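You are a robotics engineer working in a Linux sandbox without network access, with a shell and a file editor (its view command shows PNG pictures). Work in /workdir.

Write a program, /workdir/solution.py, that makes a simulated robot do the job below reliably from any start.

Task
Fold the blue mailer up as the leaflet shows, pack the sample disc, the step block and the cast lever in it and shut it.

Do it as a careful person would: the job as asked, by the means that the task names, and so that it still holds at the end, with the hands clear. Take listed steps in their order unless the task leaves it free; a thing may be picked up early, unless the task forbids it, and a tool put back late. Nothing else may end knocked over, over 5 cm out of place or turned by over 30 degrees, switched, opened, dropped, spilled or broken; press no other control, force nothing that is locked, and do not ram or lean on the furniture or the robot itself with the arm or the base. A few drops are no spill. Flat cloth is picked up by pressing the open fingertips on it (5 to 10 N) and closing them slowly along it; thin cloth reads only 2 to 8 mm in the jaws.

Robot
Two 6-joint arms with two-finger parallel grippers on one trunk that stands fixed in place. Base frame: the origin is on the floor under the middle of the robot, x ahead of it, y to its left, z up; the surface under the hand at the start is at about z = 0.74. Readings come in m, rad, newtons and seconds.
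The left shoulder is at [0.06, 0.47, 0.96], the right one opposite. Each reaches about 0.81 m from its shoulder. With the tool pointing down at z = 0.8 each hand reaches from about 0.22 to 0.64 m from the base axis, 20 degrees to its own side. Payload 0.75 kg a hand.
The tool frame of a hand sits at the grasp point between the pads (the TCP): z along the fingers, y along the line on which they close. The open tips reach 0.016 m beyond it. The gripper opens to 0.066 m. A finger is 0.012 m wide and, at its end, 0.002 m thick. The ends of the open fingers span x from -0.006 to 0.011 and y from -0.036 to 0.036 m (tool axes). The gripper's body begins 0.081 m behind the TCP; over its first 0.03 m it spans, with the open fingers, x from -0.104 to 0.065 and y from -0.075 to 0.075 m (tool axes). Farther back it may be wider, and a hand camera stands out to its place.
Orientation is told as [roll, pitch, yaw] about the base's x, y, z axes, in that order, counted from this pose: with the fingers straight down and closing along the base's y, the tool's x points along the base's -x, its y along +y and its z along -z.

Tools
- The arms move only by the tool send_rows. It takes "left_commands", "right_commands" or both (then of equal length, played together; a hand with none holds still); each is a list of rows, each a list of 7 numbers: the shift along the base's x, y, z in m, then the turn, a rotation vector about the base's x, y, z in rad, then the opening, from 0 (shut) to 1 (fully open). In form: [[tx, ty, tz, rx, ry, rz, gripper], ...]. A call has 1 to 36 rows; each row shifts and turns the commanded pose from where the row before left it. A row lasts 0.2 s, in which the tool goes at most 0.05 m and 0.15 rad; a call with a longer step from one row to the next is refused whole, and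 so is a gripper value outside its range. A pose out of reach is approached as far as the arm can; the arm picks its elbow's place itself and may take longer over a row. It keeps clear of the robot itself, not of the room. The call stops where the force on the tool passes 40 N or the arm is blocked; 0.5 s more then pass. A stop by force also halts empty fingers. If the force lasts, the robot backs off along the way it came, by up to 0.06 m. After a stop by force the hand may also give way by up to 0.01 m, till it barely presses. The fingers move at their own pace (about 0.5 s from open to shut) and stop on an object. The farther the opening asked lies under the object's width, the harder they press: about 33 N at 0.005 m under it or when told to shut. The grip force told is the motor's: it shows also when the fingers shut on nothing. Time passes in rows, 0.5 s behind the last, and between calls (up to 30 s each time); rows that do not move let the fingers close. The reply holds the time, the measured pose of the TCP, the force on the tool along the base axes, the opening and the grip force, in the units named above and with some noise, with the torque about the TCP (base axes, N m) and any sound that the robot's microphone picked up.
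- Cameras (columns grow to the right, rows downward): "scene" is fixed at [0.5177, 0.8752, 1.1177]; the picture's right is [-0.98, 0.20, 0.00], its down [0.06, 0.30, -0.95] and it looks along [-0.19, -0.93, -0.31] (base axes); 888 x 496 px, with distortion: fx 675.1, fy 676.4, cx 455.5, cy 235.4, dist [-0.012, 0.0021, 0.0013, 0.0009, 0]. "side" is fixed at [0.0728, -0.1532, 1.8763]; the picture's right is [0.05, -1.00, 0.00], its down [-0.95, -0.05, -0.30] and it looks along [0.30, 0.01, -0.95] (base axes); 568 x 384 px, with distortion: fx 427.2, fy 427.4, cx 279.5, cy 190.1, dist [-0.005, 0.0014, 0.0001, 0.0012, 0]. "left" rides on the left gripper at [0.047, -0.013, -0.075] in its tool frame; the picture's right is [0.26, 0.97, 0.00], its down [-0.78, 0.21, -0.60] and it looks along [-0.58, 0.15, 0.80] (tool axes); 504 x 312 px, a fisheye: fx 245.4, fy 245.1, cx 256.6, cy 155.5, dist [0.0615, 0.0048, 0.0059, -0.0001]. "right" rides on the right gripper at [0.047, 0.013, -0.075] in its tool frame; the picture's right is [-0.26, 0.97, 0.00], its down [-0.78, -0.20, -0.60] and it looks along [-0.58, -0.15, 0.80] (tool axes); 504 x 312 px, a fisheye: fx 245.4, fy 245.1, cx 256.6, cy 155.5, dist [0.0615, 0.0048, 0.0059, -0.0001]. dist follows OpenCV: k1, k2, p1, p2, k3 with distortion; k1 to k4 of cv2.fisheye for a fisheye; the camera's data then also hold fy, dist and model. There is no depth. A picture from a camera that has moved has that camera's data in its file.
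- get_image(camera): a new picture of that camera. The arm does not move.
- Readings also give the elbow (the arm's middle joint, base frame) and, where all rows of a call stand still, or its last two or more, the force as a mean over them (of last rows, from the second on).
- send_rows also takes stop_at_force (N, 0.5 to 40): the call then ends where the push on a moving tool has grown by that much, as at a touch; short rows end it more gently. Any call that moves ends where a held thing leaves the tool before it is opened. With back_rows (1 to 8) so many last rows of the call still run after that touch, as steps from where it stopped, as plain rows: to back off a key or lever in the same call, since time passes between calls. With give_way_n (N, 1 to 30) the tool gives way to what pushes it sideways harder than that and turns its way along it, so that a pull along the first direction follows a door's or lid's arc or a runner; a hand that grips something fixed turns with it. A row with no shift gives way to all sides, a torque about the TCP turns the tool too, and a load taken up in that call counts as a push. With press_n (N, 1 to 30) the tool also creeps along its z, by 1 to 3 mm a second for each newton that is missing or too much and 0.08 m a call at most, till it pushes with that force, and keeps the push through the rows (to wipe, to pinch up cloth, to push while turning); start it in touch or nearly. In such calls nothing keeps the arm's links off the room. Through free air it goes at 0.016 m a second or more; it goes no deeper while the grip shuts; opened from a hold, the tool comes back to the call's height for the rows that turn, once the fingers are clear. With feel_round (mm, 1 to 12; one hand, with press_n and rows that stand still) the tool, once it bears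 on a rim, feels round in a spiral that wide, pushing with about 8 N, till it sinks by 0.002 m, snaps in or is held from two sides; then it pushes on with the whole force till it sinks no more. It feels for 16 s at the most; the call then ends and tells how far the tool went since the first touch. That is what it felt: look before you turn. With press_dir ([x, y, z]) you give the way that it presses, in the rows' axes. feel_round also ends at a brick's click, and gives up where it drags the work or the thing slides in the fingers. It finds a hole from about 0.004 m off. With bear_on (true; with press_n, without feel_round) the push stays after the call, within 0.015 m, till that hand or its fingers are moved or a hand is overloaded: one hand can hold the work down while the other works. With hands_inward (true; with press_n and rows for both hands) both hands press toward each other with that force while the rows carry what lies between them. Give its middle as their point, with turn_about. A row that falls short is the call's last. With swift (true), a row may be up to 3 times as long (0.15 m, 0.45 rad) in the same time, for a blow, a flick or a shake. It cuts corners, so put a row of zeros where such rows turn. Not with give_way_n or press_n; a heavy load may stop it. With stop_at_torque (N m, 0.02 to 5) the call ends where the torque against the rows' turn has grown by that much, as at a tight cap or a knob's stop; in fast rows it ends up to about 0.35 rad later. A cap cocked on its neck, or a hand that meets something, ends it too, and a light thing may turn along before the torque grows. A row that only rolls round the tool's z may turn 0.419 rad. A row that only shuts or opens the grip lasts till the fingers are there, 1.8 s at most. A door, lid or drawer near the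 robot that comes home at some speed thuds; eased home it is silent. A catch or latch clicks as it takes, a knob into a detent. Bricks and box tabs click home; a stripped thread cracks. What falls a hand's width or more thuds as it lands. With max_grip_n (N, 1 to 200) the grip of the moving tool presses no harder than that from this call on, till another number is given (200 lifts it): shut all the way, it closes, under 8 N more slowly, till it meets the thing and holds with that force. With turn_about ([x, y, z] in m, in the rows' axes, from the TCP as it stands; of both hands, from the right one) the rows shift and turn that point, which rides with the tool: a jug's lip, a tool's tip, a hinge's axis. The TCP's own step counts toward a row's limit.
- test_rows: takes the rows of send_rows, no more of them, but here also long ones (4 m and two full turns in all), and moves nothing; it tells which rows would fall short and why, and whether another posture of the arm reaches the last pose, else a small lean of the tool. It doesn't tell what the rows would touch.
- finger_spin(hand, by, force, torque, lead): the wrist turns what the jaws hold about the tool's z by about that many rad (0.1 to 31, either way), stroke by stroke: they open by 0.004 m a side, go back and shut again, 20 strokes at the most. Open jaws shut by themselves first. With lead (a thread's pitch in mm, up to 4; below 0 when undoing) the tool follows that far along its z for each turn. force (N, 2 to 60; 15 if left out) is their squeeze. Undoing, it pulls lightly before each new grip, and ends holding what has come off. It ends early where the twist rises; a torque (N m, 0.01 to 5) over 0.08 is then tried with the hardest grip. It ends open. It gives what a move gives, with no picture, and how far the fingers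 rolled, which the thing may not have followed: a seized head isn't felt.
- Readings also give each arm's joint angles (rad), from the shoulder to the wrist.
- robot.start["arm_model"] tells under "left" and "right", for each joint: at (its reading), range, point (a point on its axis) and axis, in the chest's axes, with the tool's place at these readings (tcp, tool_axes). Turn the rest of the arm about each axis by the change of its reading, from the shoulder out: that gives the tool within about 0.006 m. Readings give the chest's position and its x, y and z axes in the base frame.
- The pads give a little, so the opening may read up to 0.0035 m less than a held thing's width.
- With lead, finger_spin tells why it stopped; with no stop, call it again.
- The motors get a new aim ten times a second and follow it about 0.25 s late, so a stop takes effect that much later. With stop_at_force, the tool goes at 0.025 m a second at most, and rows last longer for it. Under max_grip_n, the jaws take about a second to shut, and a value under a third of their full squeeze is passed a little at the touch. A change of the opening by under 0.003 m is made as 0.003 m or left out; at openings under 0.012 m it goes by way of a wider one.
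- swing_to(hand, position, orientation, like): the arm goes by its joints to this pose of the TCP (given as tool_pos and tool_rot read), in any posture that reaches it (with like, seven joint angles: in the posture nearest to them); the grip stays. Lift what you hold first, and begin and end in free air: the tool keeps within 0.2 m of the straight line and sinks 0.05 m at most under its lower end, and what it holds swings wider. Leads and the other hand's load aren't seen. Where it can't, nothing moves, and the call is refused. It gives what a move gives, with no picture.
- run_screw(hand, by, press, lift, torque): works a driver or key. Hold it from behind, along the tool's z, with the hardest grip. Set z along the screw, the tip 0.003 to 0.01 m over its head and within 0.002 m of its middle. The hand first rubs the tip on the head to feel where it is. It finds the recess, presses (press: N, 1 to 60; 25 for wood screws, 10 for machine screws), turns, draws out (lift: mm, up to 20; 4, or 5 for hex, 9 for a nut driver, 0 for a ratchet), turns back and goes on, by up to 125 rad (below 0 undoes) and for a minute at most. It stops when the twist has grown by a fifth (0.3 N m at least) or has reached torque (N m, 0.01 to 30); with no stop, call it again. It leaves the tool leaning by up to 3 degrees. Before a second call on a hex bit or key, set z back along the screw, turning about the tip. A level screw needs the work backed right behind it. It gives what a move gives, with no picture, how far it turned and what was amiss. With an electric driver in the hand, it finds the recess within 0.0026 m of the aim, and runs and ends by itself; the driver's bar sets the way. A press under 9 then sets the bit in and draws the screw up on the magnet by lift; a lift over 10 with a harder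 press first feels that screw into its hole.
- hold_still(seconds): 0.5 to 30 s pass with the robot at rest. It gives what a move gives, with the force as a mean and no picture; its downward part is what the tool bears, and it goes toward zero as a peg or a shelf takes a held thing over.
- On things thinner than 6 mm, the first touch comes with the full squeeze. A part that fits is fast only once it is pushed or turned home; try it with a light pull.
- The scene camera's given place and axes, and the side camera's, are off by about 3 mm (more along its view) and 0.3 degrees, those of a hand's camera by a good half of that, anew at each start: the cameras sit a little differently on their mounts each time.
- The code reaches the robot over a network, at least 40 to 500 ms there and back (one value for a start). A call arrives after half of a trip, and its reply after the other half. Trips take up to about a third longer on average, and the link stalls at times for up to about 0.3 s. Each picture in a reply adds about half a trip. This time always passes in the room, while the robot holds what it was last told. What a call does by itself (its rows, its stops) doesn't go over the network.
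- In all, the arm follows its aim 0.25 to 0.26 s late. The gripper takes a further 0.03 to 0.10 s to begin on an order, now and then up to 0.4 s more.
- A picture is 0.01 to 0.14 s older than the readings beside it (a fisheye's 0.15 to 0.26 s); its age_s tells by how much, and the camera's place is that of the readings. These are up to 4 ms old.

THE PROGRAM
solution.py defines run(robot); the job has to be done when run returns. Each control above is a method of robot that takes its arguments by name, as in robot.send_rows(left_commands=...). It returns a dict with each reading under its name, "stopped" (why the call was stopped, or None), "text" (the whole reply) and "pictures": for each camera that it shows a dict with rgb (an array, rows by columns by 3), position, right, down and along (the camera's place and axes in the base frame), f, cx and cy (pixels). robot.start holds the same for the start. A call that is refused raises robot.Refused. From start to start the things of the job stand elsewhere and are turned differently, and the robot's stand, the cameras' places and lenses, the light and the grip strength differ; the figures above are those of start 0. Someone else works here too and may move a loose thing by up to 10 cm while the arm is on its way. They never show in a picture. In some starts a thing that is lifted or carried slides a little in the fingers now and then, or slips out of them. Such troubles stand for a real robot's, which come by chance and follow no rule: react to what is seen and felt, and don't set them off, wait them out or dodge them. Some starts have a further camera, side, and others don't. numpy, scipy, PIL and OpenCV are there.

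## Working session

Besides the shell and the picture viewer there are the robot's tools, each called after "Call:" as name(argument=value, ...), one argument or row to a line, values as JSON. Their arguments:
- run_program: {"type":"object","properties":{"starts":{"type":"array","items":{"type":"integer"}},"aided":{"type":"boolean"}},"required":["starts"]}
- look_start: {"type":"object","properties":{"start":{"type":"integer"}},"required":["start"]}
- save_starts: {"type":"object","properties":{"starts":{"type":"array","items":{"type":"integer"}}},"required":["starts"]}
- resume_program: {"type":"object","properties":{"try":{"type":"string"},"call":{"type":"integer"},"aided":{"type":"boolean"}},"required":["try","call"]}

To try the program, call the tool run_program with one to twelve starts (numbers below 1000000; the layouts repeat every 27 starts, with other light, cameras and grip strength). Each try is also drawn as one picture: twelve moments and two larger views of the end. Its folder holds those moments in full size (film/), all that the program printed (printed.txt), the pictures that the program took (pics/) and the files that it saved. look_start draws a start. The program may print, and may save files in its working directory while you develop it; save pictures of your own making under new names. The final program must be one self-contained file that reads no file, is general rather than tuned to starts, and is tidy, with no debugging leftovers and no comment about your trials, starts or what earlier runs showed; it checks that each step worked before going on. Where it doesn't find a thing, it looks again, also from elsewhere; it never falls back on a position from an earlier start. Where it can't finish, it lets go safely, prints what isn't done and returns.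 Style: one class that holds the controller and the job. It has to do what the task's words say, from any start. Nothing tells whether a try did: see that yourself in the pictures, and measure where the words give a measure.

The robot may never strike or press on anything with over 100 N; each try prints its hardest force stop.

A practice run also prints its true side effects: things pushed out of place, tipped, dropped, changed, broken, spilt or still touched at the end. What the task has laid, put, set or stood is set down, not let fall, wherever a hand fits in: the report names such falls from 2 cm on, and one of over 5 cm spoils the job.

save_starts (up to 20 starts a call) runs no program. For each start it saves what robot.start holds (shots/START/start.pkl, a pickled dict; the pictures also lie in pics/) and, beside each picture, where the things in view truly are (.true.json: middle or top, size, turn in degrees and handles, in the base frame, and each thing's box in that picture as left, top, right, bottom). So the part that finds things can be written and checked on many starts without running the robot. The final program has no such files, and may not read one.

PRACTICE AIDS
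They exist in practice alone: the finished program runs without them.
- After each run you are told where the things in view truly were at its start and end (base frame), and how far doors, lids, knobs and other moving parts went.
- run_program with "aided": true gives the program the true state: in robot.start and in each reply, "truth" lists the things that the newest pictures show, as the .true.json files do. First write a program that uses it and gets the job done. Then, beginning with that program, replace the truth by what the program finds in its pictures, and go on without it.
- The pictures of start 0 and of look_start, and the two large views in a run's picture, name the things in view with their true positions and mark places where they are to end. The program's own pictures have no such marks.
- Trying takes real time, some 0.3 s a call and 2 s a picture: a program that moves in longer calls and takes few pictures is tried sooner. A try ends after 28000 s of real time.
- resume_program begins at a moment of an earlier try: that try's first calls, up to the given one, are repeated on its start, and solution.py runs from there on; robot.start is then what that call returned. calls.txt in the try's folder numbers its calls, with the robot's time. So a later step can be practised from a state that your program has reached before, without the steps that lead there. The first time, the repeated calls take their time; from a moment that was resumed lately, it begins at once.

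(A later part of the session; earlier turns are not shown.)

```bash
cd /workdir; ls; wc -l src/*.py; cat src/10_geom.py src/20_model.py
```

```text
__pycache__
dev
full.sh
l.sh
mk.sh
mont.py
p.sh
pics
runs
shots
solution.py
src
src_bak1
src_bak2
start0
t1.py
v
  181 src/10_geom.py
  243 src/20_model.py
   52 src/25_parts.py
  216 src/30_ctrl.py
   78 src/40_steps.py
  322 src/50_fold.py
  179 src/55_pack.py
  125 src/60_shut.py
   81 src/dev.py
 1477 total
"""Fold the blue mailer, pack three parts in it and shut it.

Lengths are in mm and angles in degrees; only the calls to the robot use m and rad.
Box frame: origin under the middle of the base panel, x toward the lid, y to the left, z up.
A hand pose is [x, y, z, lean_x, lean_y, spin, opening, fx, fy, fz]: the point between the
fingertips, the lean of the fingers from straight down, the heading of the gripper's bulky side,
the opening, and the force in N with which the fingertips are to push there.
"""
import re
from itertools import permutations
from types import SimpleNamespace

import cv2
import numpy as np
from scipy.spatial.transform import Rotation

HANDS = ("left", "right")
CAMERAS = ("left", "right", "scene")
SIDE = {"left": 1, "right": -1}
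OTHER = {"left": "right", "right": "left"}
TABLE = 740.0
JAWS = 66.0
TIP = np.array([4.0, 0.0, 16.0])
TOOL_DOWN = np.diag([-1.0, 1.0, -1.0])
DEAD_BAND = np.array([0.12, 0.62, 0.33, 0.15, 0.25, 0.12])
STIFFNESS = np.array([1190.0, 3900.0, 3700.0, 850.0, 2100.0, 500.0])  # N mm per degree
UP = np.array([0.0, 0.0, 1.0])
PLACE = ("x", "y", "yaw")
WIDTHS = {"disc": 48.6, "block": 29.2, "lever": 30.2}
SLOTS = {"disc": (-16, 0), "block": (6, 48), "lever": (6, -50)}


def sin(a):
    return np.sin(np.radians(a))


def cos(a):
    return np.cos(np.radians(a))


def heading(v):
    return float(np.degrees(np.arctan2(v[1], v[0])))


def wrap(a, middle=0.0, period=360.0):
    return (a - middle + period / 2) % period - period / 2 + middle


def unit(v):
    return np.asarray(v, float) / np.linalg.norm(v)


def turn(v):
    """Rotation matrix of a rotation vector in degrees."""
    return cv2.Rodrigues(np.radians(np.asarray(v, float)))[0]


def turn_of(R):
    return Rotation.from_matrix(R).as_rotvec(degrees=True)


# ---------------------------------------------------------------------------------- arms

def hand_pose(x, y, z, lean_x=0.0, lean_y=0.0, spin=0.0, opening=0.0, force=(0, 0, 0)):
    return np.array([x, y, z, lean_x, lean_y, spin, opening, *force], float)


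def changed(pose, shift=(0, 0, 0), opening=None, force=(0, 0, 0)):
    return hand_pose(*pose[:3] + shift, *pose[3:6], pose[6] if opening is None else opening, force)


def attitude(pose):
    return turn([pose[4], -pose[3], 0]) @ turn(UP * pose[5]) @ TOOL_DOWN


def pose_of(hand, tip, R, opening):
    z = R[:, 2]
    lean = z[:2] * np.degrees(np.arccos(np.clip(-z[2], -1, 1))) / (np.hypot(*z[:2]) + 1e-9)
    spin = heading(turn([-lean[1], lean[0], 0]) @ -R[:, 0])
    return unwound(hand, hand_pose(*tip, *lean, spin, opening))


def joint_axes(hand, tip, R):
    """Axis and a point on it for the six joints, from the shoulder out."""
    shoulder = np.array([60.0, 470.0 * SIDE[hand], 960.0])
    wrist = tip - R @ (TIP + [0, 0, 200])
    span = wrist - shoulder
    reach = np.linalg.norm(span)
    out = unit([span[0], span[1], 0])
    rise = np.arcsin(span[2] / reach) + np.arccos(min(1.0, (reach ** 2 + 306 ** 2 - 300 ** 2) / (612 * reach)))
    elbow = shoulder + 306 * (out * np.cos(rise) + UP * np.sin(rise))
    across, forearm = np.cross(UP, out), unit(wrist - elbow)
    return [(UP, shoulder), (across, shoulder), (across, elbow), (forearm, wrist),
            (unit(np.cross(forearm, R[:, 2])), wrist), (R[:, 2], wrist)]


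def arm_span(hand, pose):
    """The distance from the shoulder to the wrist."""
    axes = joint_axes(hand, pose[:3], attitude(pose))
    return np.linalg.norm(axes[3][1] - axes[0][1])


def unwound(hand, pose):
    """The pose with the whole turns of its spin chosen as the wrist's last joint needs them."""
    R = attitude(pose)
    axes = [axis for axis, _ in joint_axes(hand, pose[:3], R)]
    roll = np.degrees(np.arctan2(np.cross(axes[4], R[:, 1]) @ axes[5], axes[4] @ R[:, 1]))
    return np.r_[pose[:5], wrap(pose[5], heading(axes[1]) - 90 - roll), pose[6:]]


def true_frame(hand, tip, R, offsets):
    """Where a hand that reads (tip, R) is, given the errors of its joint readings."""
    for (axis, point), offset in reversed(list(zip(joint_axes(hand, tip, R), offsets))):
        Q = turn(axis * offset)
        tip, R = point + Q @ (tip - point), Q @ R
    return tip, R


def read_frame(hand, tip, R, offsets):
    """The inverse of true_frame."""
    p, Q = tip, R
    for _ in range(4):
        p1, Q1 = true_frame(hand, p, Q, offsets)
        p, Q = p + tip - p1, R @ Q1.T @ Q
    return p, Q


# ------------------------------------------------------------------------------- cameras

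def make_camera(data):
    u, _, v = np.linalg.svd(np.stack([data["right"], data["down"], data["along"]], 1))
    rgb = np.asarray(data["rgb"])
    smooth = cv2.GaussianBlur(rgb.astype(np.float32), (0, 0), 0.7)
    light = smooth.mean(-1)
    warmth = (smooth[..., 0] - smooth[..., 2]) / (3 * light + 20)
    blue = warmth / (np.percentile(warmth[warmth < -0.11], 40) if (warmth < -0.11).sum() > 50 else -0.2)
    dark = (light < 0.4 * np.percentile(light, 90)) & (np.abs(blue) < 0.4)
    votes = cv2.resize(np.where(blue > 0.5, 1, dark - 1.0).astype(np.float32), None, fx=0.5, fy=0.5, interpolation=cv2.INTER_AREA)
    return SimpleNamespace(p=np.array(data["position"]) * 1000, R=u @ v, rgb=rgb, light=light, warmth=warmth, blue=blue,
                           votes=votes, dark=dark.astype(np.float32), fisheye=data.get("model") == "fisheye",
                           f=np.array([data["f"], data.get("fy", data["f"])]),
                           c=np.array([data["cx"], data["cy"]]), k=np.array(data.get("dist", [0.0] * 5), float))


def shifted(cam, twist):
    """The camera moved by twist: a shift, and a turn about its pivot."""
    Q = turn(twist[3:])
    return SimpleNamespace(**{**vars(cam), "R": Q @ cam.R, "p": cam.pivot + Q @ (cam.p - cam.pivot) + twist[:3]})


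def project(cam, points):
    q, k = (points - cam.p) @ cam.R, cam.k
    if cam.fisheye:
        r = np.hypot(q[..., :1], q[..., 1:2]) + 1e-9
        t = np.arctan2(r, q[..., 2:])
        return cam.c + cam.f * q[..., :2] * t * np.polyval([*k[3::-1], 1], t * t) / r
    a, b = np.moveaxis(q[..., :2] / np.maximum(q[..., 2:], 1.0), -1, 0)
    r2 = np.minimum(a * a + b * b, 2.0)
    g = np.polyval([k[4], k[1], k[0], 1], r2)
    return cam.c + cam.f * np.stack([a * g + 2 * k[2] * a * b + k[3] * (r2 + 2 * a * a),
                                     b * g + k[2] * (r2 + 2 * b * b) + 2 * k[3] * a * b], -1)


def rays(cam, pixels):
    m = (np.asarray(pixels, float) - cam.c) / cam.f
    if cam.fisheye:
        d = np.linalg.norm(m, axis=1, keepdims=True) + 1e-9
        t = d
        for _ in range(10):
            t = d / np.polyval([*cam.k[3::-1], 1], t * t)
        return np.c_[np.sin(t) * m / d, np.cos(t)] @ cam.R.T
    q = np.c_[cv2.undistortPoints(m[:, None], np.eye(3), cam.k)[:, 0], np.ones(len(m))]
    return q / np.linalg.norm(q, axis=1, keepdims=True) @ cam.R.T


def sample(image, pixels, outside=None):
    q = pixels.astype(np.float32)
    border = dict(borderMode=cv2.BORDER_REPLICATE) if outside is None else dict(borderValue=outside)
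    return cv2.remap(image, q[..., 0], q[..., 1], cv2.INTER_LINEAR, **border)


# -------------------------------------------------------------------------------- mailer

HALF = 1.4


def mailer_panels():
    """For each panel of the flat blank: its parent, a point and the axis of its crease, its outline."""
    table = {
        "base": (None, (0, 0), (0, 0), [(-61.5, -98.3), (61.5, -98.3), (61.5, 98.3), (-61.5, 98.3)]),
        "front": ("base", (-61.5, 0), (0, 1), [(-61.5, -95), (-61.5, 95), (-130.7, 95), (-130.7, -95)]),
        "back": ("base", (61.5, 0), (0, -1), [(61.5, -95), (130.7, -95), (130.7, 95), (61.5, 95)]),
        "lid": ("back", (130.7, 0), (0, -1), [(130.7, -87.2), (250.4, -87.2), (250.4, 87.2), (130.7, 87.2)]),
        "tuck": ("lid", (250.4, 0), (0, -1), [(250.4, -82.5), (291, -82.5), (302, -79.5), (310, -71.5), (313, -60.5),
                                              (313, 60.5), (310, 71.5), (302, 79.5), (291, 82.5), (250.4, 82.5)])}
    ear = [(65, 95), (128.5, 95), (126, 128.5), (112.5, 152.5), (68, 152.5), (65, 149)]
    for hand, s in SIDE.items():
        for name, parent, y, outline in (
                ("outer", "base", 98.3, [(-63, 98.3), (63, 98.3), (63, 167.2), (-63, 167.2)]),
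                ("top", hand + " outer", 167.2, [(-58.5, 167.2), (58.5, 167.2), (58.5, 174.1), (-58.5, 174.1)]),
                ("inner", hand + " top", 174.1, [(-58.5, 174.1), (58.5, 174.1), (55.7, 242), (-55.7, 242)]),
                ("back ear", "back", 95, ear),
                ("front ear", "front", 95, [(-a, b) for a, b in ear]),
                ("wing", "lid", 87.2, [(134.5, 87.2), (243.5, 87.2), (222.5, 147), (184.5, 147), (165, 132),
                                       (152, 119), (143, 108), (137, 97)])):
            table[f"{hand} {name}"] = (parent, (0, s * y), (s, 0), [(a, s * b) for a, b in outline])
    panels = {}
    for name, (parent, point, axis, outline) in table.items():
        corners = np.array(outline, float)
        if cv2.contourArea(corners.astype(np.float32), True) < 0:
            corners = corners[::-1]
        panels[name] = SimpleNamespace(parent=parent, point=np.array([*point, 0.0]), axis=np.array([*axis, 0.0]),
                                       corners=corners, chain=[name] + (panels[parent].chain if parent else []))
    return panels


def edge_samples(step, phase):
    """Points along all panel edges: panel index, place and direction on the flat blank."""
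    rows = []
    for i, panel in enumerate(PANELS.values()):
        for a, b in zip(panel.corners, np.roll(panel.corners, -1, 0)):
            n = max(1, int(np.linalg.norm(b - a) / step))
            rows += [(i, *(a + (b - a) * (j + phase) / n), 0, *unit(b - a), 0) for j in range(n)]
    rows = np.array(rows)
    return rows[:, 0].astype(int), rows[:, 1:4], rows[:, 4:]


PANELS = mailer_panels()
NAMES = list(PANELS)
EDGE_PANEL, EDGE_POINT, EDGE_WAY = edge_samples(5.0, 0.5)
RIM_PANEL, RIM_POINT, _ = edge_samples(35.0, 0.0)


def panel_frames(box):
    """Rotations and shifts that take points of the flat blank to the room, one for each panel."""
    Rs, ts = [turn(UP * box["yaw"])], [np.array([box["x"], box["y"], TABLE + HALF])]
    for name in NAMES[1:]:
        panel = PANELS[name]
        R, t = Rs[NAMES.index(panel.parent)], ts[NAMES.index(panel.parent)]
        Q = turn(panel.axis * box[name])
        Rs.append(R @ Q)
        ts.append(t + R @ (panel.point - Q @ panel.point))
    return np.array(Rs), np.array(ts)


def first_hit(frames, origin, directions, grow=0.0):
    """Distance to the first panel on each ray, and that panel's index or -1."""
    depth, who = np.full(len(directions), np.inf), np.full(len(directions), -1)
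    for i, (R, t, panel) in enumerate(zip(*frames, PANELS.values())):
        a, d = R.T @ (origin - t), directions @ R
        s = (np.sign(a[2]) * HALF - a[2]) / np.where(np.abs(d[:, 2]) < 1e-9, 1e-9, d[:, 2])
        edges = np.roll(panel.corners, -1, 0) - panel.corners
        normals = edges[:, ::-1] * [1, -1] / np.linalg.norm(edges, axis=1, keepdims=True)
        beyond = (a[:2] + s[:, None] * d[:, :2]) @ normals.T - (panel.corners * normals).sum(1)
        hit = (s > 0) & (s < depth) & (beyond.max(1) < grow)
        depth[hit], who[hit] = s[hit], i
    return depth, who


def visible_edges(frames, cam, only=None):
    """The points of the mailer's outline, or of one panel's edges, that the camera sees, with pixels and normals."""
    Rs, ts = frames
    facing = np.sign(np.einsum("nj,nj->n", Rs[:, :, 2], cam.p - ts))[EDGE_PANEL, None]
    points = np.einsum("nij,nj->ni", Rs[EDGE_PANEL], EDGE_POINT + facing * HALF * UP) + ts[EDGE_PANEL]
    pixels = project(cam, points)
    way = project(cam, points + np.einsum("nij,nj->ni", Rs[EDGE_PANEL], EDGE_WAY)) - pixels
    normals = way[:, ::-1] * [-1, 1] * facing / (np.linalg.norm(way, axis=1, keepdims=True) + 1e-9)
    keep = (pixels > 3).all(1) & (pixels < np.array(cam.light.shape[::-1]) - 4).all(1) & ((points - cam.p) @ cam.R[:, 2] > 10)
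    if only:
        keep &= EDGE_PANEL == NAMES.index(only)
    edges = SimpleNamespace(panel=EDGE_PANEL[keep], points=points[keep], pixels=pixels[keep], normals=normals[keep])
    if not keep.any():
        return None
    distance = np.linalg.norm(edges.points - cam.p, axis=1)
    seen = first_hit(frames, cam.p, (edges.points - cam.p) / distance[:, None])[0] > distance - 4
    if not only:
        seen &= first_hit(frames, cam.p, rays(cam, edges.pixels - 2 * edges.normals))[1] >= 0
        seen &= first_hit(frames, cam.p, rays(cam, edges.pixels + 3 * edges.normals), 1.5)[1] < 0
    return SimpleNamespace(**{k: v[seen] for k, v in vars(edges).items()}) if seen.any() else None


def ear_angle(box, name, cams):
    """The angle of an ear that stands in front of blue card, found by its pale cut edge; None if none is seen."""
    def pale(angle, cam):
        edges = visible_edges(panel_frames({**box, name: angle}), cam, name)
        if edges is None:
            return 0.0
        blue = sample(cam.blue, edges.pixels[:, None] + np.arange(-3.0, 3.1)[None, :, None] * edges.normals[:, None])
        beside = np.minimum(blue[:, 0], blue[:, -1])
        return (np.clip((beside - blue[:, 2:-2].min(1)) / 0.3, 0, 1) * (beside > 0.5) * (edges.points[:, 2] > TABLE + 8)).sum()

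    angles = np.arange(30.0, 150.0, 3.0)
    scores = np.array([sum(pale(angle, cam) for cam in cams) for angle in angles])
    print('   ear', scores.round().astype(int)[::2])  #D
    return float(angles[scores.argmax()]) if scores.max() > np.median(scores) + 4 else None


def edge_offsets(cam, edges, reach):
    """How far along its normal each edge point is from the nearest rim of blue card; nan where there is none."""
    steps = np.arange(-reach - 5, reach + 5.1)
    lines = edges.pixels[:, None] + steps[None, :, None] * edges.normals[:, None]
    blue, dark = sample(cam.blue, lines), sample(cam.dark, lines)
    k = np.arange(4, len(steps) - 6)
    rim = ((blue[:, k] >= 0.5) & (blue[:, k + 1] < 0.5) & (blue[:, k - 2] > 0.6) & (blue[:, k + 3] < 0.35)
           & (dark[:, k + 4] + dark[:, k + 6] < 1.2))
    offsets = np.where(rim, steps[k] + (blue[:, k] - 0.5) / np.maximum(blue[:, k] - blue[:, k + 1], 1e-6), 1e9)
    nearest = offsets[np.arange(len(offsets)), np.abs(offsets).argmin(1)]
    middle = len(steps) // 2
    return np.where(nearest < 1e8, nearest, np.nan), (dark[:, middle - 2] < 0.5) & (dark[:, middle + 4] < 0.5)


def fit_mailer(box, free, cams, shared=(), reaches=(20, 12, 8, 5, 3, 3)):
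    """Fit the mailer's outline to pictures.

    free gives the spread of each quantity of box that may change, shared the spread of unknowns that move
    the cameras through each camera's matrix `lever`. Each camera may also move by its own `slack`.
    """
    keys, n = list(free), len(free) + len(shared)
    spread = np.concatenate([list(free.values()), shared] + [cam.slack for cam in cams])
    x = np.zeros(len(spread))
    for reach in reaches:
        now = {**box, **{k: box[k] + d for k, d in zip(keys, x * spread)}}
        frames = Rs, ts = panel_frames(now)
        rows, misses, expected = [np.zeros((0, len(x)))], [np.zeros(0)], 0
        for j, cam in enumerate(cams):
            lever = np.zeros((6, len(x)))
            lever[:, n + 6 * j:n + 6 * j + 6] = np.eye(6)
            if len(shared):
                lever[:, len(keys):n] = cam.lever
            cam = shifted(cam, lever @ (x * spread))
            edges = visible_edges(frames, cam)
            if edges is None:
                continue
            miss, clear = edge_offsets(cam, edges, reach)
            expected += clear.sum()
            slope = np.stack([((project(cam, edges.points + e) - edges.pixels) * edges.normals).sum(1)
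                              for e in np.eye(3) * 0.1], 1) * 10
            J = -np.c_[slope, np.radians(np.cross(edges.points - cam.pivot, slope))] @ lever
            for i, key in enumerate(keys):
                if key in ("x", "y"):
                    J[:, i] = slope[:, "xy".index(key)]
                elif key == "yaw":
                    J[:, i] = np.radians(np.cross(edges.points - ts[0], slope)[:, 2])
                else:
                    m, panel = NAMES.index(key), PANELS[key]
                    carried = np.array([key in p.chain for p in PANELS.values()])[edges.panel]
                    arm = edges.points - Rs[m] @ panel.point - ts[m]
                    J[:, i] = np.radians(np.cross(arm, slope) @ Rs[m] @ panel.axis) * carried
            rows.append(J[np.isfinite(miss)] * spread)
            misses.append(miss[np.isfinite(miss)])
        J, miss, step, scale = np.concatenate(rows), np.concatenate(misses), np.zeros(len(x)), max(reach / 4, 0.8)
        for _ in range(6):
            weight = 1 / (1 + ((miss - J @ step) / scale) ** 2) / (3 * scale) ** 2
            H = J.T @ (J * weight[:, None]) + np.eye(len(x))
            step = np.linalg.solve(H, J.T @ (weight * miss) - x)
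        x += step
    good = int((np.abs(miss - J @ step) < 1.5).sum())
    return SimpleNamespace(box={**box, **{k: float(box[k] + d) for k, d in zip(keys, x * spread)}},
                           shared=(x * spread)[len(keys):n], good=good, share=good / max(expected, 1),
                           doubt=dict(zip(keys, np.sqrt(np.diag(np.linalg.inv(H))) * spread)))


def overlap(box, cams):
    """How many more pixels of blue card than of anything else the mailer would cover."""
    Rs, ts = panel_frames(box)
    points = np.einsum("nij,nj->ni", Rs[RIM_PANEL], RIM_POINT) + ts[RIM_PANEL]
    total = 0.0
    for cam in cams:
        pixels = np.round(np.clip(project(cam, points), -3000, 3000) * 8 - 4).astype(np.int32)
        mask = np.zeros(cam.votes.shape, np.uint8)
        for i in range(len(NAMES)):
            cv2.fillPoly(mask, [pixels[RIM_PANEL == i]], 1, shift=4)
        total += cv2.mean(cam.votes, mask)[0] * cv2.countNonZero(mask)
    return total


def scan_mailer(guess, free, cams):
    """Move the quantities named in free, one at a time, to where the mailer covers the blue pixels best."""
    ways = [{key: 1} for key in free]
    ways += [{key: 1, PANELS[key].parent: -1} for key in ("lid", "tuck") if key in free and PANELS[key].parent in free]

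    def score(box):
        return overlap(box, cams) - 20 * sum(np.log1p(((box[key] - guess[key]) / spread) ** 2) for key, spread in free.items())

    best, top = guess, score(guess)
    for steps in ((0.5, 1, 1.6, 2.3, 3, 4, 5), (0.3, 0.7, 1.2, 2), (0.15, 0.4, 0.8)):
        for way in ways:
            start, spread = best, min(free[key] for key in way)
            for step in np.r_[steps, np.negative(steps)] * spread:
                box = {**start, **{key: start[key] + sign * step for key, sign in way.items()}}
                value = score(box) if all(-100 < box[key] < 175 for key in way if key in PANELS) else -np.inf
                if value > top:
                    best, top = box, value
    return best


def table_map(cam, z, step):
    """A grid over the table at height z, and its pixels."""
    x, y = np.meshgrid(np.arange(60, 780, step), np.arange(-600, 600, step), indexing="ij")
    points = np.stack([x, y, np.full_like(x, z)], -1).astype(float)
    pixels = project(cam, points)
    pixels[(points - cam.p) @ cam.R[:, 2] < 10] = -9
    return points, pixels


def search_blank(cams, step=5):
    """Place and heading of the flat blank, by sliding its shape over a top view of all that is blue."""
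    votes = 0
    for cam in cams:
        points, pixels = table_map(cam, TABLE + 2 * HALF, step)
        votes = votes + sample(np.where(cam.blue > 0.5, 1, cam.dark - 1).astype(np.float32), pixels, 0)
    size = 330 // step
    votes = cv2.copyMakeBorder(votes, *[size] * 4, cv2.BORDER_CONSTANT, value=0)
    best = (-np.inf,)
    for yaw in range(-180, 180, 3):
        shape = np.zeros((2 * size + 1,) * 2, np.float32)
        for panel in PANELS.values():
            corners = (panel.corners @ turn(UP * yaw)[:2, :2].T)[:, ::-1] / step + size
            cv2.fillConvexPoly(shape, np.round(corners * 16).astype(np.int32), 1.0, shift=4)
        _, score, _, (j, i) = cv2.minMaxLoc(cv2.matchTemplate(votes, shape, cv2.TM_CCORR))
        best = max(best, (score, *points[i, j, :2], yaw))
    return {**dict.fromkeys(NAMES[1:], 0.0), **dict(zip(("x", "y", "yaw"), map(float, best[1:])))}
```

```bash
cd /workdir; cat src/30_ctrl.py src/40_steps.py
```

```text
class Trouble(Exception):
    """A step did not go as planned."""


class Job:
    """The controller and the job."""

    def __init__(self, robot):
        self.robot = robot
        self.reading = {k: v for k, v in robot.start.items() if k != "pictures"}
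        self.offsets = {hand: np.zeros(6) for hand in HANDS}
        self.mounts = {name: np.zeros(6) for name in CAMERAS}
        self.sent, self.goal, self.lead = {}, {}, {hand: np.zeros(6) for hand in HANDS}
        for hand in HANDS:
            self.restart(hand, self.reading[hand + "_width"] * 1000)
        self.box, self.views, self.locked = None, [], []
        self.parts, self.packed = {}, []
        self.heard, self.laden = "", False

    # ---------------------------------------------------------------------------- readings

    def call(self, name, **arguments):
        reply = getattr(self.robot, name)(**arguments)
        self.reading.update({k: v for k, v in reply.items() if k != "pictures"})
        self.heard += "".join(line for line in reply["text"].splitlines() if line.startswith("heard"))
        return reply

    def read(self, hand):
        R = Rotation.from_euler("xyz", self.reading[hand + "_tool_rot"]).as_matrix() @ TOOL_DOWN
        return np.array(self.reading[hand + "_tool_pos"]) * 1000 + R @ TIP, R

    def width(self, hand):
        return self.reading[hand + "_width"] * 1000

    def force(self, hand):
        return np.array(self.reading[hand + "_contact_force"])

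    def pose(self, hand):
        return pose_of(hand, *true_frame(hand, *self.read(hand), self.offsets[hand]), self.width(hand))

    def restart(self, hand, opening):
        """Take the measured pose for the commanded one."""
        self.sent[hand] = self.read(hand)
        self.goal[hand] = hand_pose(*self.pose(hand)[:6], opening)
        self.lead[hand] = np.zeros(6)

    def room(self, hand, x, y, z, toward=0.0, tilt=0.0, spin=0.0, opening=0.0, force=(0, 0, 0)):
        """A hand pose given in the box frame; the fingers lean by tilt and point to the heading toward."""
        yaw = self.box["yaw"]
        place = turn(UP * yaw) @ [x, y, z] + [self.box["x"], self.box["y"], TABLE]
        return unwound(hand, hand_pose(*place, tilt * cos(toward + yaw), tilt * sin(toward + yaw), spin + yaw,
                                       opening, turn(UP * yaw) @ force))

    def local(self, point):
        return turn(UP * -self.box["yaw"]) @ (np.asarray(point)[:3] - [self.box["x"], self.box["y"], TABLE])

    # ------------------------------------------------------------------------------ motion

    def move(self, paths, speed=200.0, rest=0, **options):
        """Take each hand in paths through its poses."""
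        tracks = {hand: [self.goal[hand]] for hand in paths}
        for k in range(max(map(len, paths.values()))):
            steps = {hand: poses[min(k, len(poses) - 1)] - tracks[hand][-1] for hand, poses in paths.items()}
            n = int(np.ceil(max(max(np.linalg.norm(step[:3]) / (speed * 0.2), np.linalg.norm(step[7:]) / 6, abs(step[6]) / 23, 0.5,
                                    (np.linalg.norm(step[3:5]) + abs(step[5])) / 6.5) for step in steps.values())))
            for hand, step in steps.items():
                tracks[hand] += [tracks[hand][-1] + step * (i + 1) / n for i in range(n)]
        tracks = {hand: track[1:] + track[-1:] * rest for hand, track in tracks.items()}
        while any(tracks.values()):
            commands = {hand + "_commands": [self.row(hand, pose) for pose in track[:36]] for hand, track in tracks.items()}
            reply = self.call("send_rows", **commands, **options)
            stop, done = reply["stopped"], 36
            if stop and "left the tool" in stop and not self.laden:
                # Card that shifts between the jaws ends a call, too: go on from that row.
                done, count = int(re.search(r"row (\d+)", reply["text"])[1]), max(map(len, tracks.values()))
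                tracks = {hand: tracks.get(hand, [self.goal[hand]] * count) for hand in HANDS}
                tracks = {hand: track + track[-1:] * (done >= count) for hand, track in tracks.items()}
                self.sent = {hand: self.read(hand) for hand in HANDS}
            elif stop:
                for hand in HANDS:
                    self.restart(hand, self.goal[hand][6])
                raise Trouble(stop)
            for hand in tracks:
                if f"{hand} hand out of reach" in reply["text"]:
                    self.sent[hand] = self.read(hand)
            tracks = {hand: track[done:] for hand, track in tracks.items()}

    def aim(self, hand, pose):
        return read_frame(hand, pose[:3], attitude(pose), self.offsets[hand])

    def command(self, hand, pose):
        """What to command next for pose: each soft joint is led by its dead band and by its load."""
        (p0, R0), (p1, R1) = self.aim(hand, self.goal[hand]), self.aim(hand, pose)
        J = np.array([[*np.radians(np.cross(axis, p1 - point)), *axis] for axis, point in joint_axes(hand, p1, R1)]).T
        travel = np.linalg.lstsq(J, np.r_[p1 - p0, turn_of(R1 @ R0.T)], rcond=None)[0]
        self.lead[hand] = np.clip(self.lead[hand] + 4 * travel, -DEAD_BAND, DEAD_BAND)
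        return true_frame(hand, p1, R1, self.lead[hand] + np.degrees(pose[7:] @ J[:3]) / STIFFNESS)

    def rebase(self, hand, force):
        """Go on from where the hand has got to, taking it to push there with this force."""
        self.goal[hand] = changed(self.pose(hand), 0, self.goal[hand][6], force)
        self.sent[hand] = self.command(hand, self.goal[hand])

    def row(self, hand, pose):
        (p0, R0), (p1, R1) = self.sent[hand], self.command(hand, pose)
        shift, swing = p1 - R1 @ TIP - p0 + R0 @ TIP, turn_of(R1 @ R0.T)
        shift *= min(1.0, 49.5 / (np.linalg.norm(shift) + 1e-9))
        swing *= min(1.0, 8.5 / (np.linalg.norm(swing) + 1e-9))
        R1 = turn(swing) @ R0
        self.sent[hand], self.goal[hand] = (p0 - R0 @ TIP + shift + R1 @ TIP, R1), np.array(pose, float)
        return [*map(float, shift / 1000), *map(float, np.radians(swing)), float(np.clip(pose[6] / JAWS, 0, 1))]

    def go(self, hand, *poses, **options):
        return self.move({hand: poses}, **options)

    def by(self, hand, shift, opening=None, force=(0, 0, 0)):
        """The hand's commanded pose, shifted."""
        return changed(self.goal[hand], shift, opening, force)

    def settle(self, *hands, within=2.0, tries=3):
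        """Correct the commands until the soft joints have brought the free hands where they were told."""
        for _ in range(tries):
            paths = {}
            for hand in hands:
                (p, R), (p0, R0) = self.read(hand), self.aim(hand, self.goal[hand])
                if np.linalg.norm(p - p0) > within or np.linalg.norm(turn_of(R @ R0.T)) > within:
                    paths[hand] = [self.goal[hand]]
                    self.goal[hand] = self.pose(hand)
                    self.sent[hand] = (self.sent[hand][0] + 0.7 * (p - p0),
                                       turn(0.7 * turn_of(R @ R0.T)) @ self.sent[hand][1])
            if not paths:
                return
            self.move(paths)

    def land(self, *hands, limit=24.0, step=3.0):
        """Lower the hands until they bear on something, and take that place for their goal."""
        free = list(hands)
        for _ in range(int(limit / step)):
            before = {hand: self.pose(hand)[2] for hand in free}
            self.move({hand: [self.by(hand, UP * -step)] for hand in free})
            free = [hand for hand in free if before[hand] - self.pose(hand)[2] > 0.35 * step or self.force(hand)[2] < 4]
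            if not free:
                break
        for hand in hands:
            self.rebase(hand, UP * -np.clip(self.force(hand)[2], 4, 12))
        return not free

    # ------------------------------------------------------------------------------ vision

    def picture(self, name):
        """A new picture, with the camera's place as read."""
        cam = make_camera(self.call("get_image", camera=name)["pictures"][name])
        cam.name = name
        if name in HANDS:
            cam.hand = self.read(name)
        return cam

    def placed(self, cam):
        """The camera where the calibration puts it, and how it answers to changes of the calibration."""
        cam = SimpleNamespace(**vars(cam), lever=np.zeros((6, 12 + 6 * len(self.mounts))))
        column, mount = 12 + 6 * list(self.mounts).index(cam.name), self.mounts[cam.name]
        axes = np.eye(3)
        if cam.name in HANDS:
            (p0, R0), (p1, axes) = cam.hand, true_frame(cam.name, *cam.hand, self.offsets[cam.name])
            cam.p, cam.R = p1 + axes @ R0.T @ (cam.p - p0), axes @ R0.T @ cam.R
            for i, (axis, point) in enumerate(joint_axes(cam.name, p1, axes)):
                cam.lever[:, 6 * HANDS.index(cam.name) + i] = [*np.radians(np.cross(axis, cam.p - point)), *axis]
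        cam.lever[:, column:column + 6] = np.kron(np.eye(2), axes)
        cam.pivot = cam.p
        cam.slack = np.repeat([1.0, 0.25] if cam.name in HANDS else [0.3, 0.03], 3)
        return shifted(cam, cam.lever[:, column:column + 6] @ mount)

    def calibrate(self, pictures, reaches):
        """Fit the blank's place, the joints' errors and the cameras' mounts to pictures of the flat blank."""
        spread = np.concatenate([[1.0, 1.0, 1.2, 2.5, 2.0, 2.0] * 2] +
                                [np.repeat([2.0, 0.25] if name in HANDS else [4.0, 0.35], 3) for name in self.mounts])
        fit = fit_mailer(self.box, {"x": 20, "y": 20, "yaw": 3}, [self.placed(cam) for cam in pictures], spread, reaches)
        self.box = fit.box
        for i, name in enumerate(self.mounts):
            self.mounts[name] = self.mounts[name] + fit.shared[12 + 6 * i:18 + 6 * i]
        for i, hand in enumerate(HANDS):
            aim = self.aim(hand, self.goal[hand])
            self.offsets[hand] = self.offsets[hand] + fit.shared[6 * i:6 * i + 6]
            self.goal[hand][:6] = pose_of(hand, *true_frame(hand, *aim, self.offsets[hand]), 0)[:6]
        return fit

    def look(self, expected=(), astray=6.0):
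        """Measure the mailer's place and its creases; expected gives the angles that are thought to have changed."""
        self.box.update(expected)
        cams = [self.placed(self.picture(name)) for name in CAMERAS]
        self.views = [cam for cam in cams if np.linalg.norm(self.local(cam.p) - UP * 30) > 220]
        fixed = [f"{hand} {part}" for hand in self.locked for part in ("outer", "top", "inner", "front ear", "back ear")]
        fixed += ["front", "back"] * bool(self.locked)
        fits = []
        for spread in (astray, 25.0, 12.0):
            guess = max(fits, key=lambda fit: fit.good).box if len(fits) > 1 else self.box
            loose = {"x": spread, "y": spread, "yaw": spread / 2.5, **dict.fromkeys(expected, 12.0)}
            free = {**{name: 0.3 if name in fixed else 3.0 for name in NAMES[1:]}, **loose}
            fits.append(fit_mailer(scan_mailer(guess, free if fits else loose, self.views), free, self.views, reaches=(12, 8, 5, 3)))
            if fits[-1].share > 0.7:
                break
        fit = max(fits, key=lambda fit: fit.good)
        self.fit = fit; self.fits = len(fits)  #D
        if fit.share < 0.45:
            raise Trouble("the mailer does not look as expected")
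        self.box = fit_mailer(fit.box, {key: spread / 4 for key, spread in free.items()}, cams, reaches=(4, 3)).box

    def look_at_blank(self):
        """Find the flat blank, wherever it lies."""
        cams = [self.placed(self.picture(name)) for name in CAMERAS]
        fit = fit_mailer(search_blank(cams), {"x": 10, "y": 10, "yaw": 3}, cams, reaches=(12, 8, 5, 3))
        self.fit = fit; self.fits = 1  #D
        if fit.share < 0.6:
            raise Trouble("the flat blank was not found")
        self.box = fit.box


    # --------------------------------------------------------------------------- setting up

    def home(self, hand):
        """Out of the way, with the hand's camera on the middle of the table."""
        return hand_pose(330, 340 * SIDE[hand], 950, 0, -18 * SIDE[hand], -100 * SIDE[hand], JAWS)

    def go_home(self, *hands):
        self.move({hand: [self.home(hand)] for hand in hands})
        for hand in hands:
            self.restart(hand, JAWS)
            self.go(hand, self.home(hand))

    def let_go(self):
        """Open the jaws a little, back the hands out along their fingers and take them home."""
        self.laden = False
        for hand in HANDS:
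            self.restart(hand, min(JAWS, self.width(hand) + 12))
        self.move({hand: [self.goal[hand]] for hand in HANDS}, rest=2)
        self.move({hand: [self.by(hand, attitude(self.goal[hand])[:, 2] * -40)] for hand in HANDS}, speed=100)
        self.release(*HANDS)

    def survey(self):
        """Find the blank, and calibrate the arms and cameras on it."""
        self.go_home(*HANDS)
        pictures = [self.picture(name) for name in CAMERAS]
        self.box = search_blank(pictures)
        self.calibrate(pictures[-1:], (12, 8, 5, 3))
        middle = self.room("left", 60, 0, 0)
        x, y = np.clip(middle[0], 330, 390), np.clip(middle[1], -60, 60)
        for hand, s in SIDE.items():
            for dx, dy, z, tilt, spin in ((20, 110, 110, 0, -150), (0, 190, 70, 35, -140), (0, 90, 110, 0, -90),
                                          (0, 170, 70, 30, -90), (-30, 80, 100, 0, 0), (0, 190, 70, 50, 0)):
                self.go(hand, hand_pose(x + dx, y + s * dy, TABLE + z, 0, -s * tilt, s * spin, JAWS), rest=1)
                pictures.append(self.picture(hand))
            self.go_home(hand)
        self.calibrate(pictures, (30, 24, 16, 12, 8, 5))
        fit = self.calibrate(pictures, (8, 5, 3, 3))
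        print('survey', fit.good, round(fit.share, 2), boxtext(self.box), self.offsets); self.angles()  #D
        if fit.share < 0.75:
            raise Trouble("the pictures of the blank do not agree")

    def drag(self, x, y, yaw):
        """Slide the flat blank to a new place under the fingertips of both hands."""
        start = np.array([self.box[key] for key in PLACE])
        step = np.array([x, y, yaw]) - start

        def place(hand, share):
            bearing = 70 * SIDE[hand] + (share - 0.5) * step[2]
            return start[:2] + share * step[:2] + 120 * np.array([cos(bearing), sin(bearing)])

        def at(hand, share, height, press=0.0):
            friction = 0.55 * press * unit(place(hand, share + 0.01) - place(hand, share)) * (share > 0)
            return hand_pose(*place(hand, share), TABLE + height, -6, -18 * SIDE[hand], -15 * SIDE[hand], 0, (*friction, -press))

        self.move({hand: [at(hand, 0, 70), at(hand, 0, 12)] for hand in HANDS})
        self.settle(*HANDS)
        self.move({hand: [at(hand, 0, 1), at(hand, 0, 1, 8)] for hand in HANDS}, speed=60)
        self.move({hand: [at(hand, share, 1, 8) for share in (0, 0, 0, *np.linspace(0, 1.04, 9))] for hand in HANDS},
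                  speed=60, press_n=8, press_dir=[0, 0, -1])
        self.show('left'); self.show('right')  #D
        self.release(*HANDS)
        self.look_at_blank()

    def place_blank(self):
        """Turn the blank's lid to the left, where both hands reach its front and back walls."""
        x, y, yaw = 380, 45, 85
        for _ in range(9):
            self.box["yaw"] = wrap(self.box["yaw"], yaw - 60)
            rest = yaw - self.box["yaw"]
            if abs(rest) < 5 and np.hypot(x - self.box["x"], y - self.box["y"]) < 14:
                return
            most = 62 if self.box["x"] > 305 and abs(self.box["y"] - 50) < 120 else 28
            if abs(rest) > 36:
                self.drag(330, 80, self.box["yaw"] + np.clip(rest - 24 * np.sign(rest), -most, most))
            else:
                self.drag(x, y, yaw)
        raise Trouble("the blank could not be slid into place")
```

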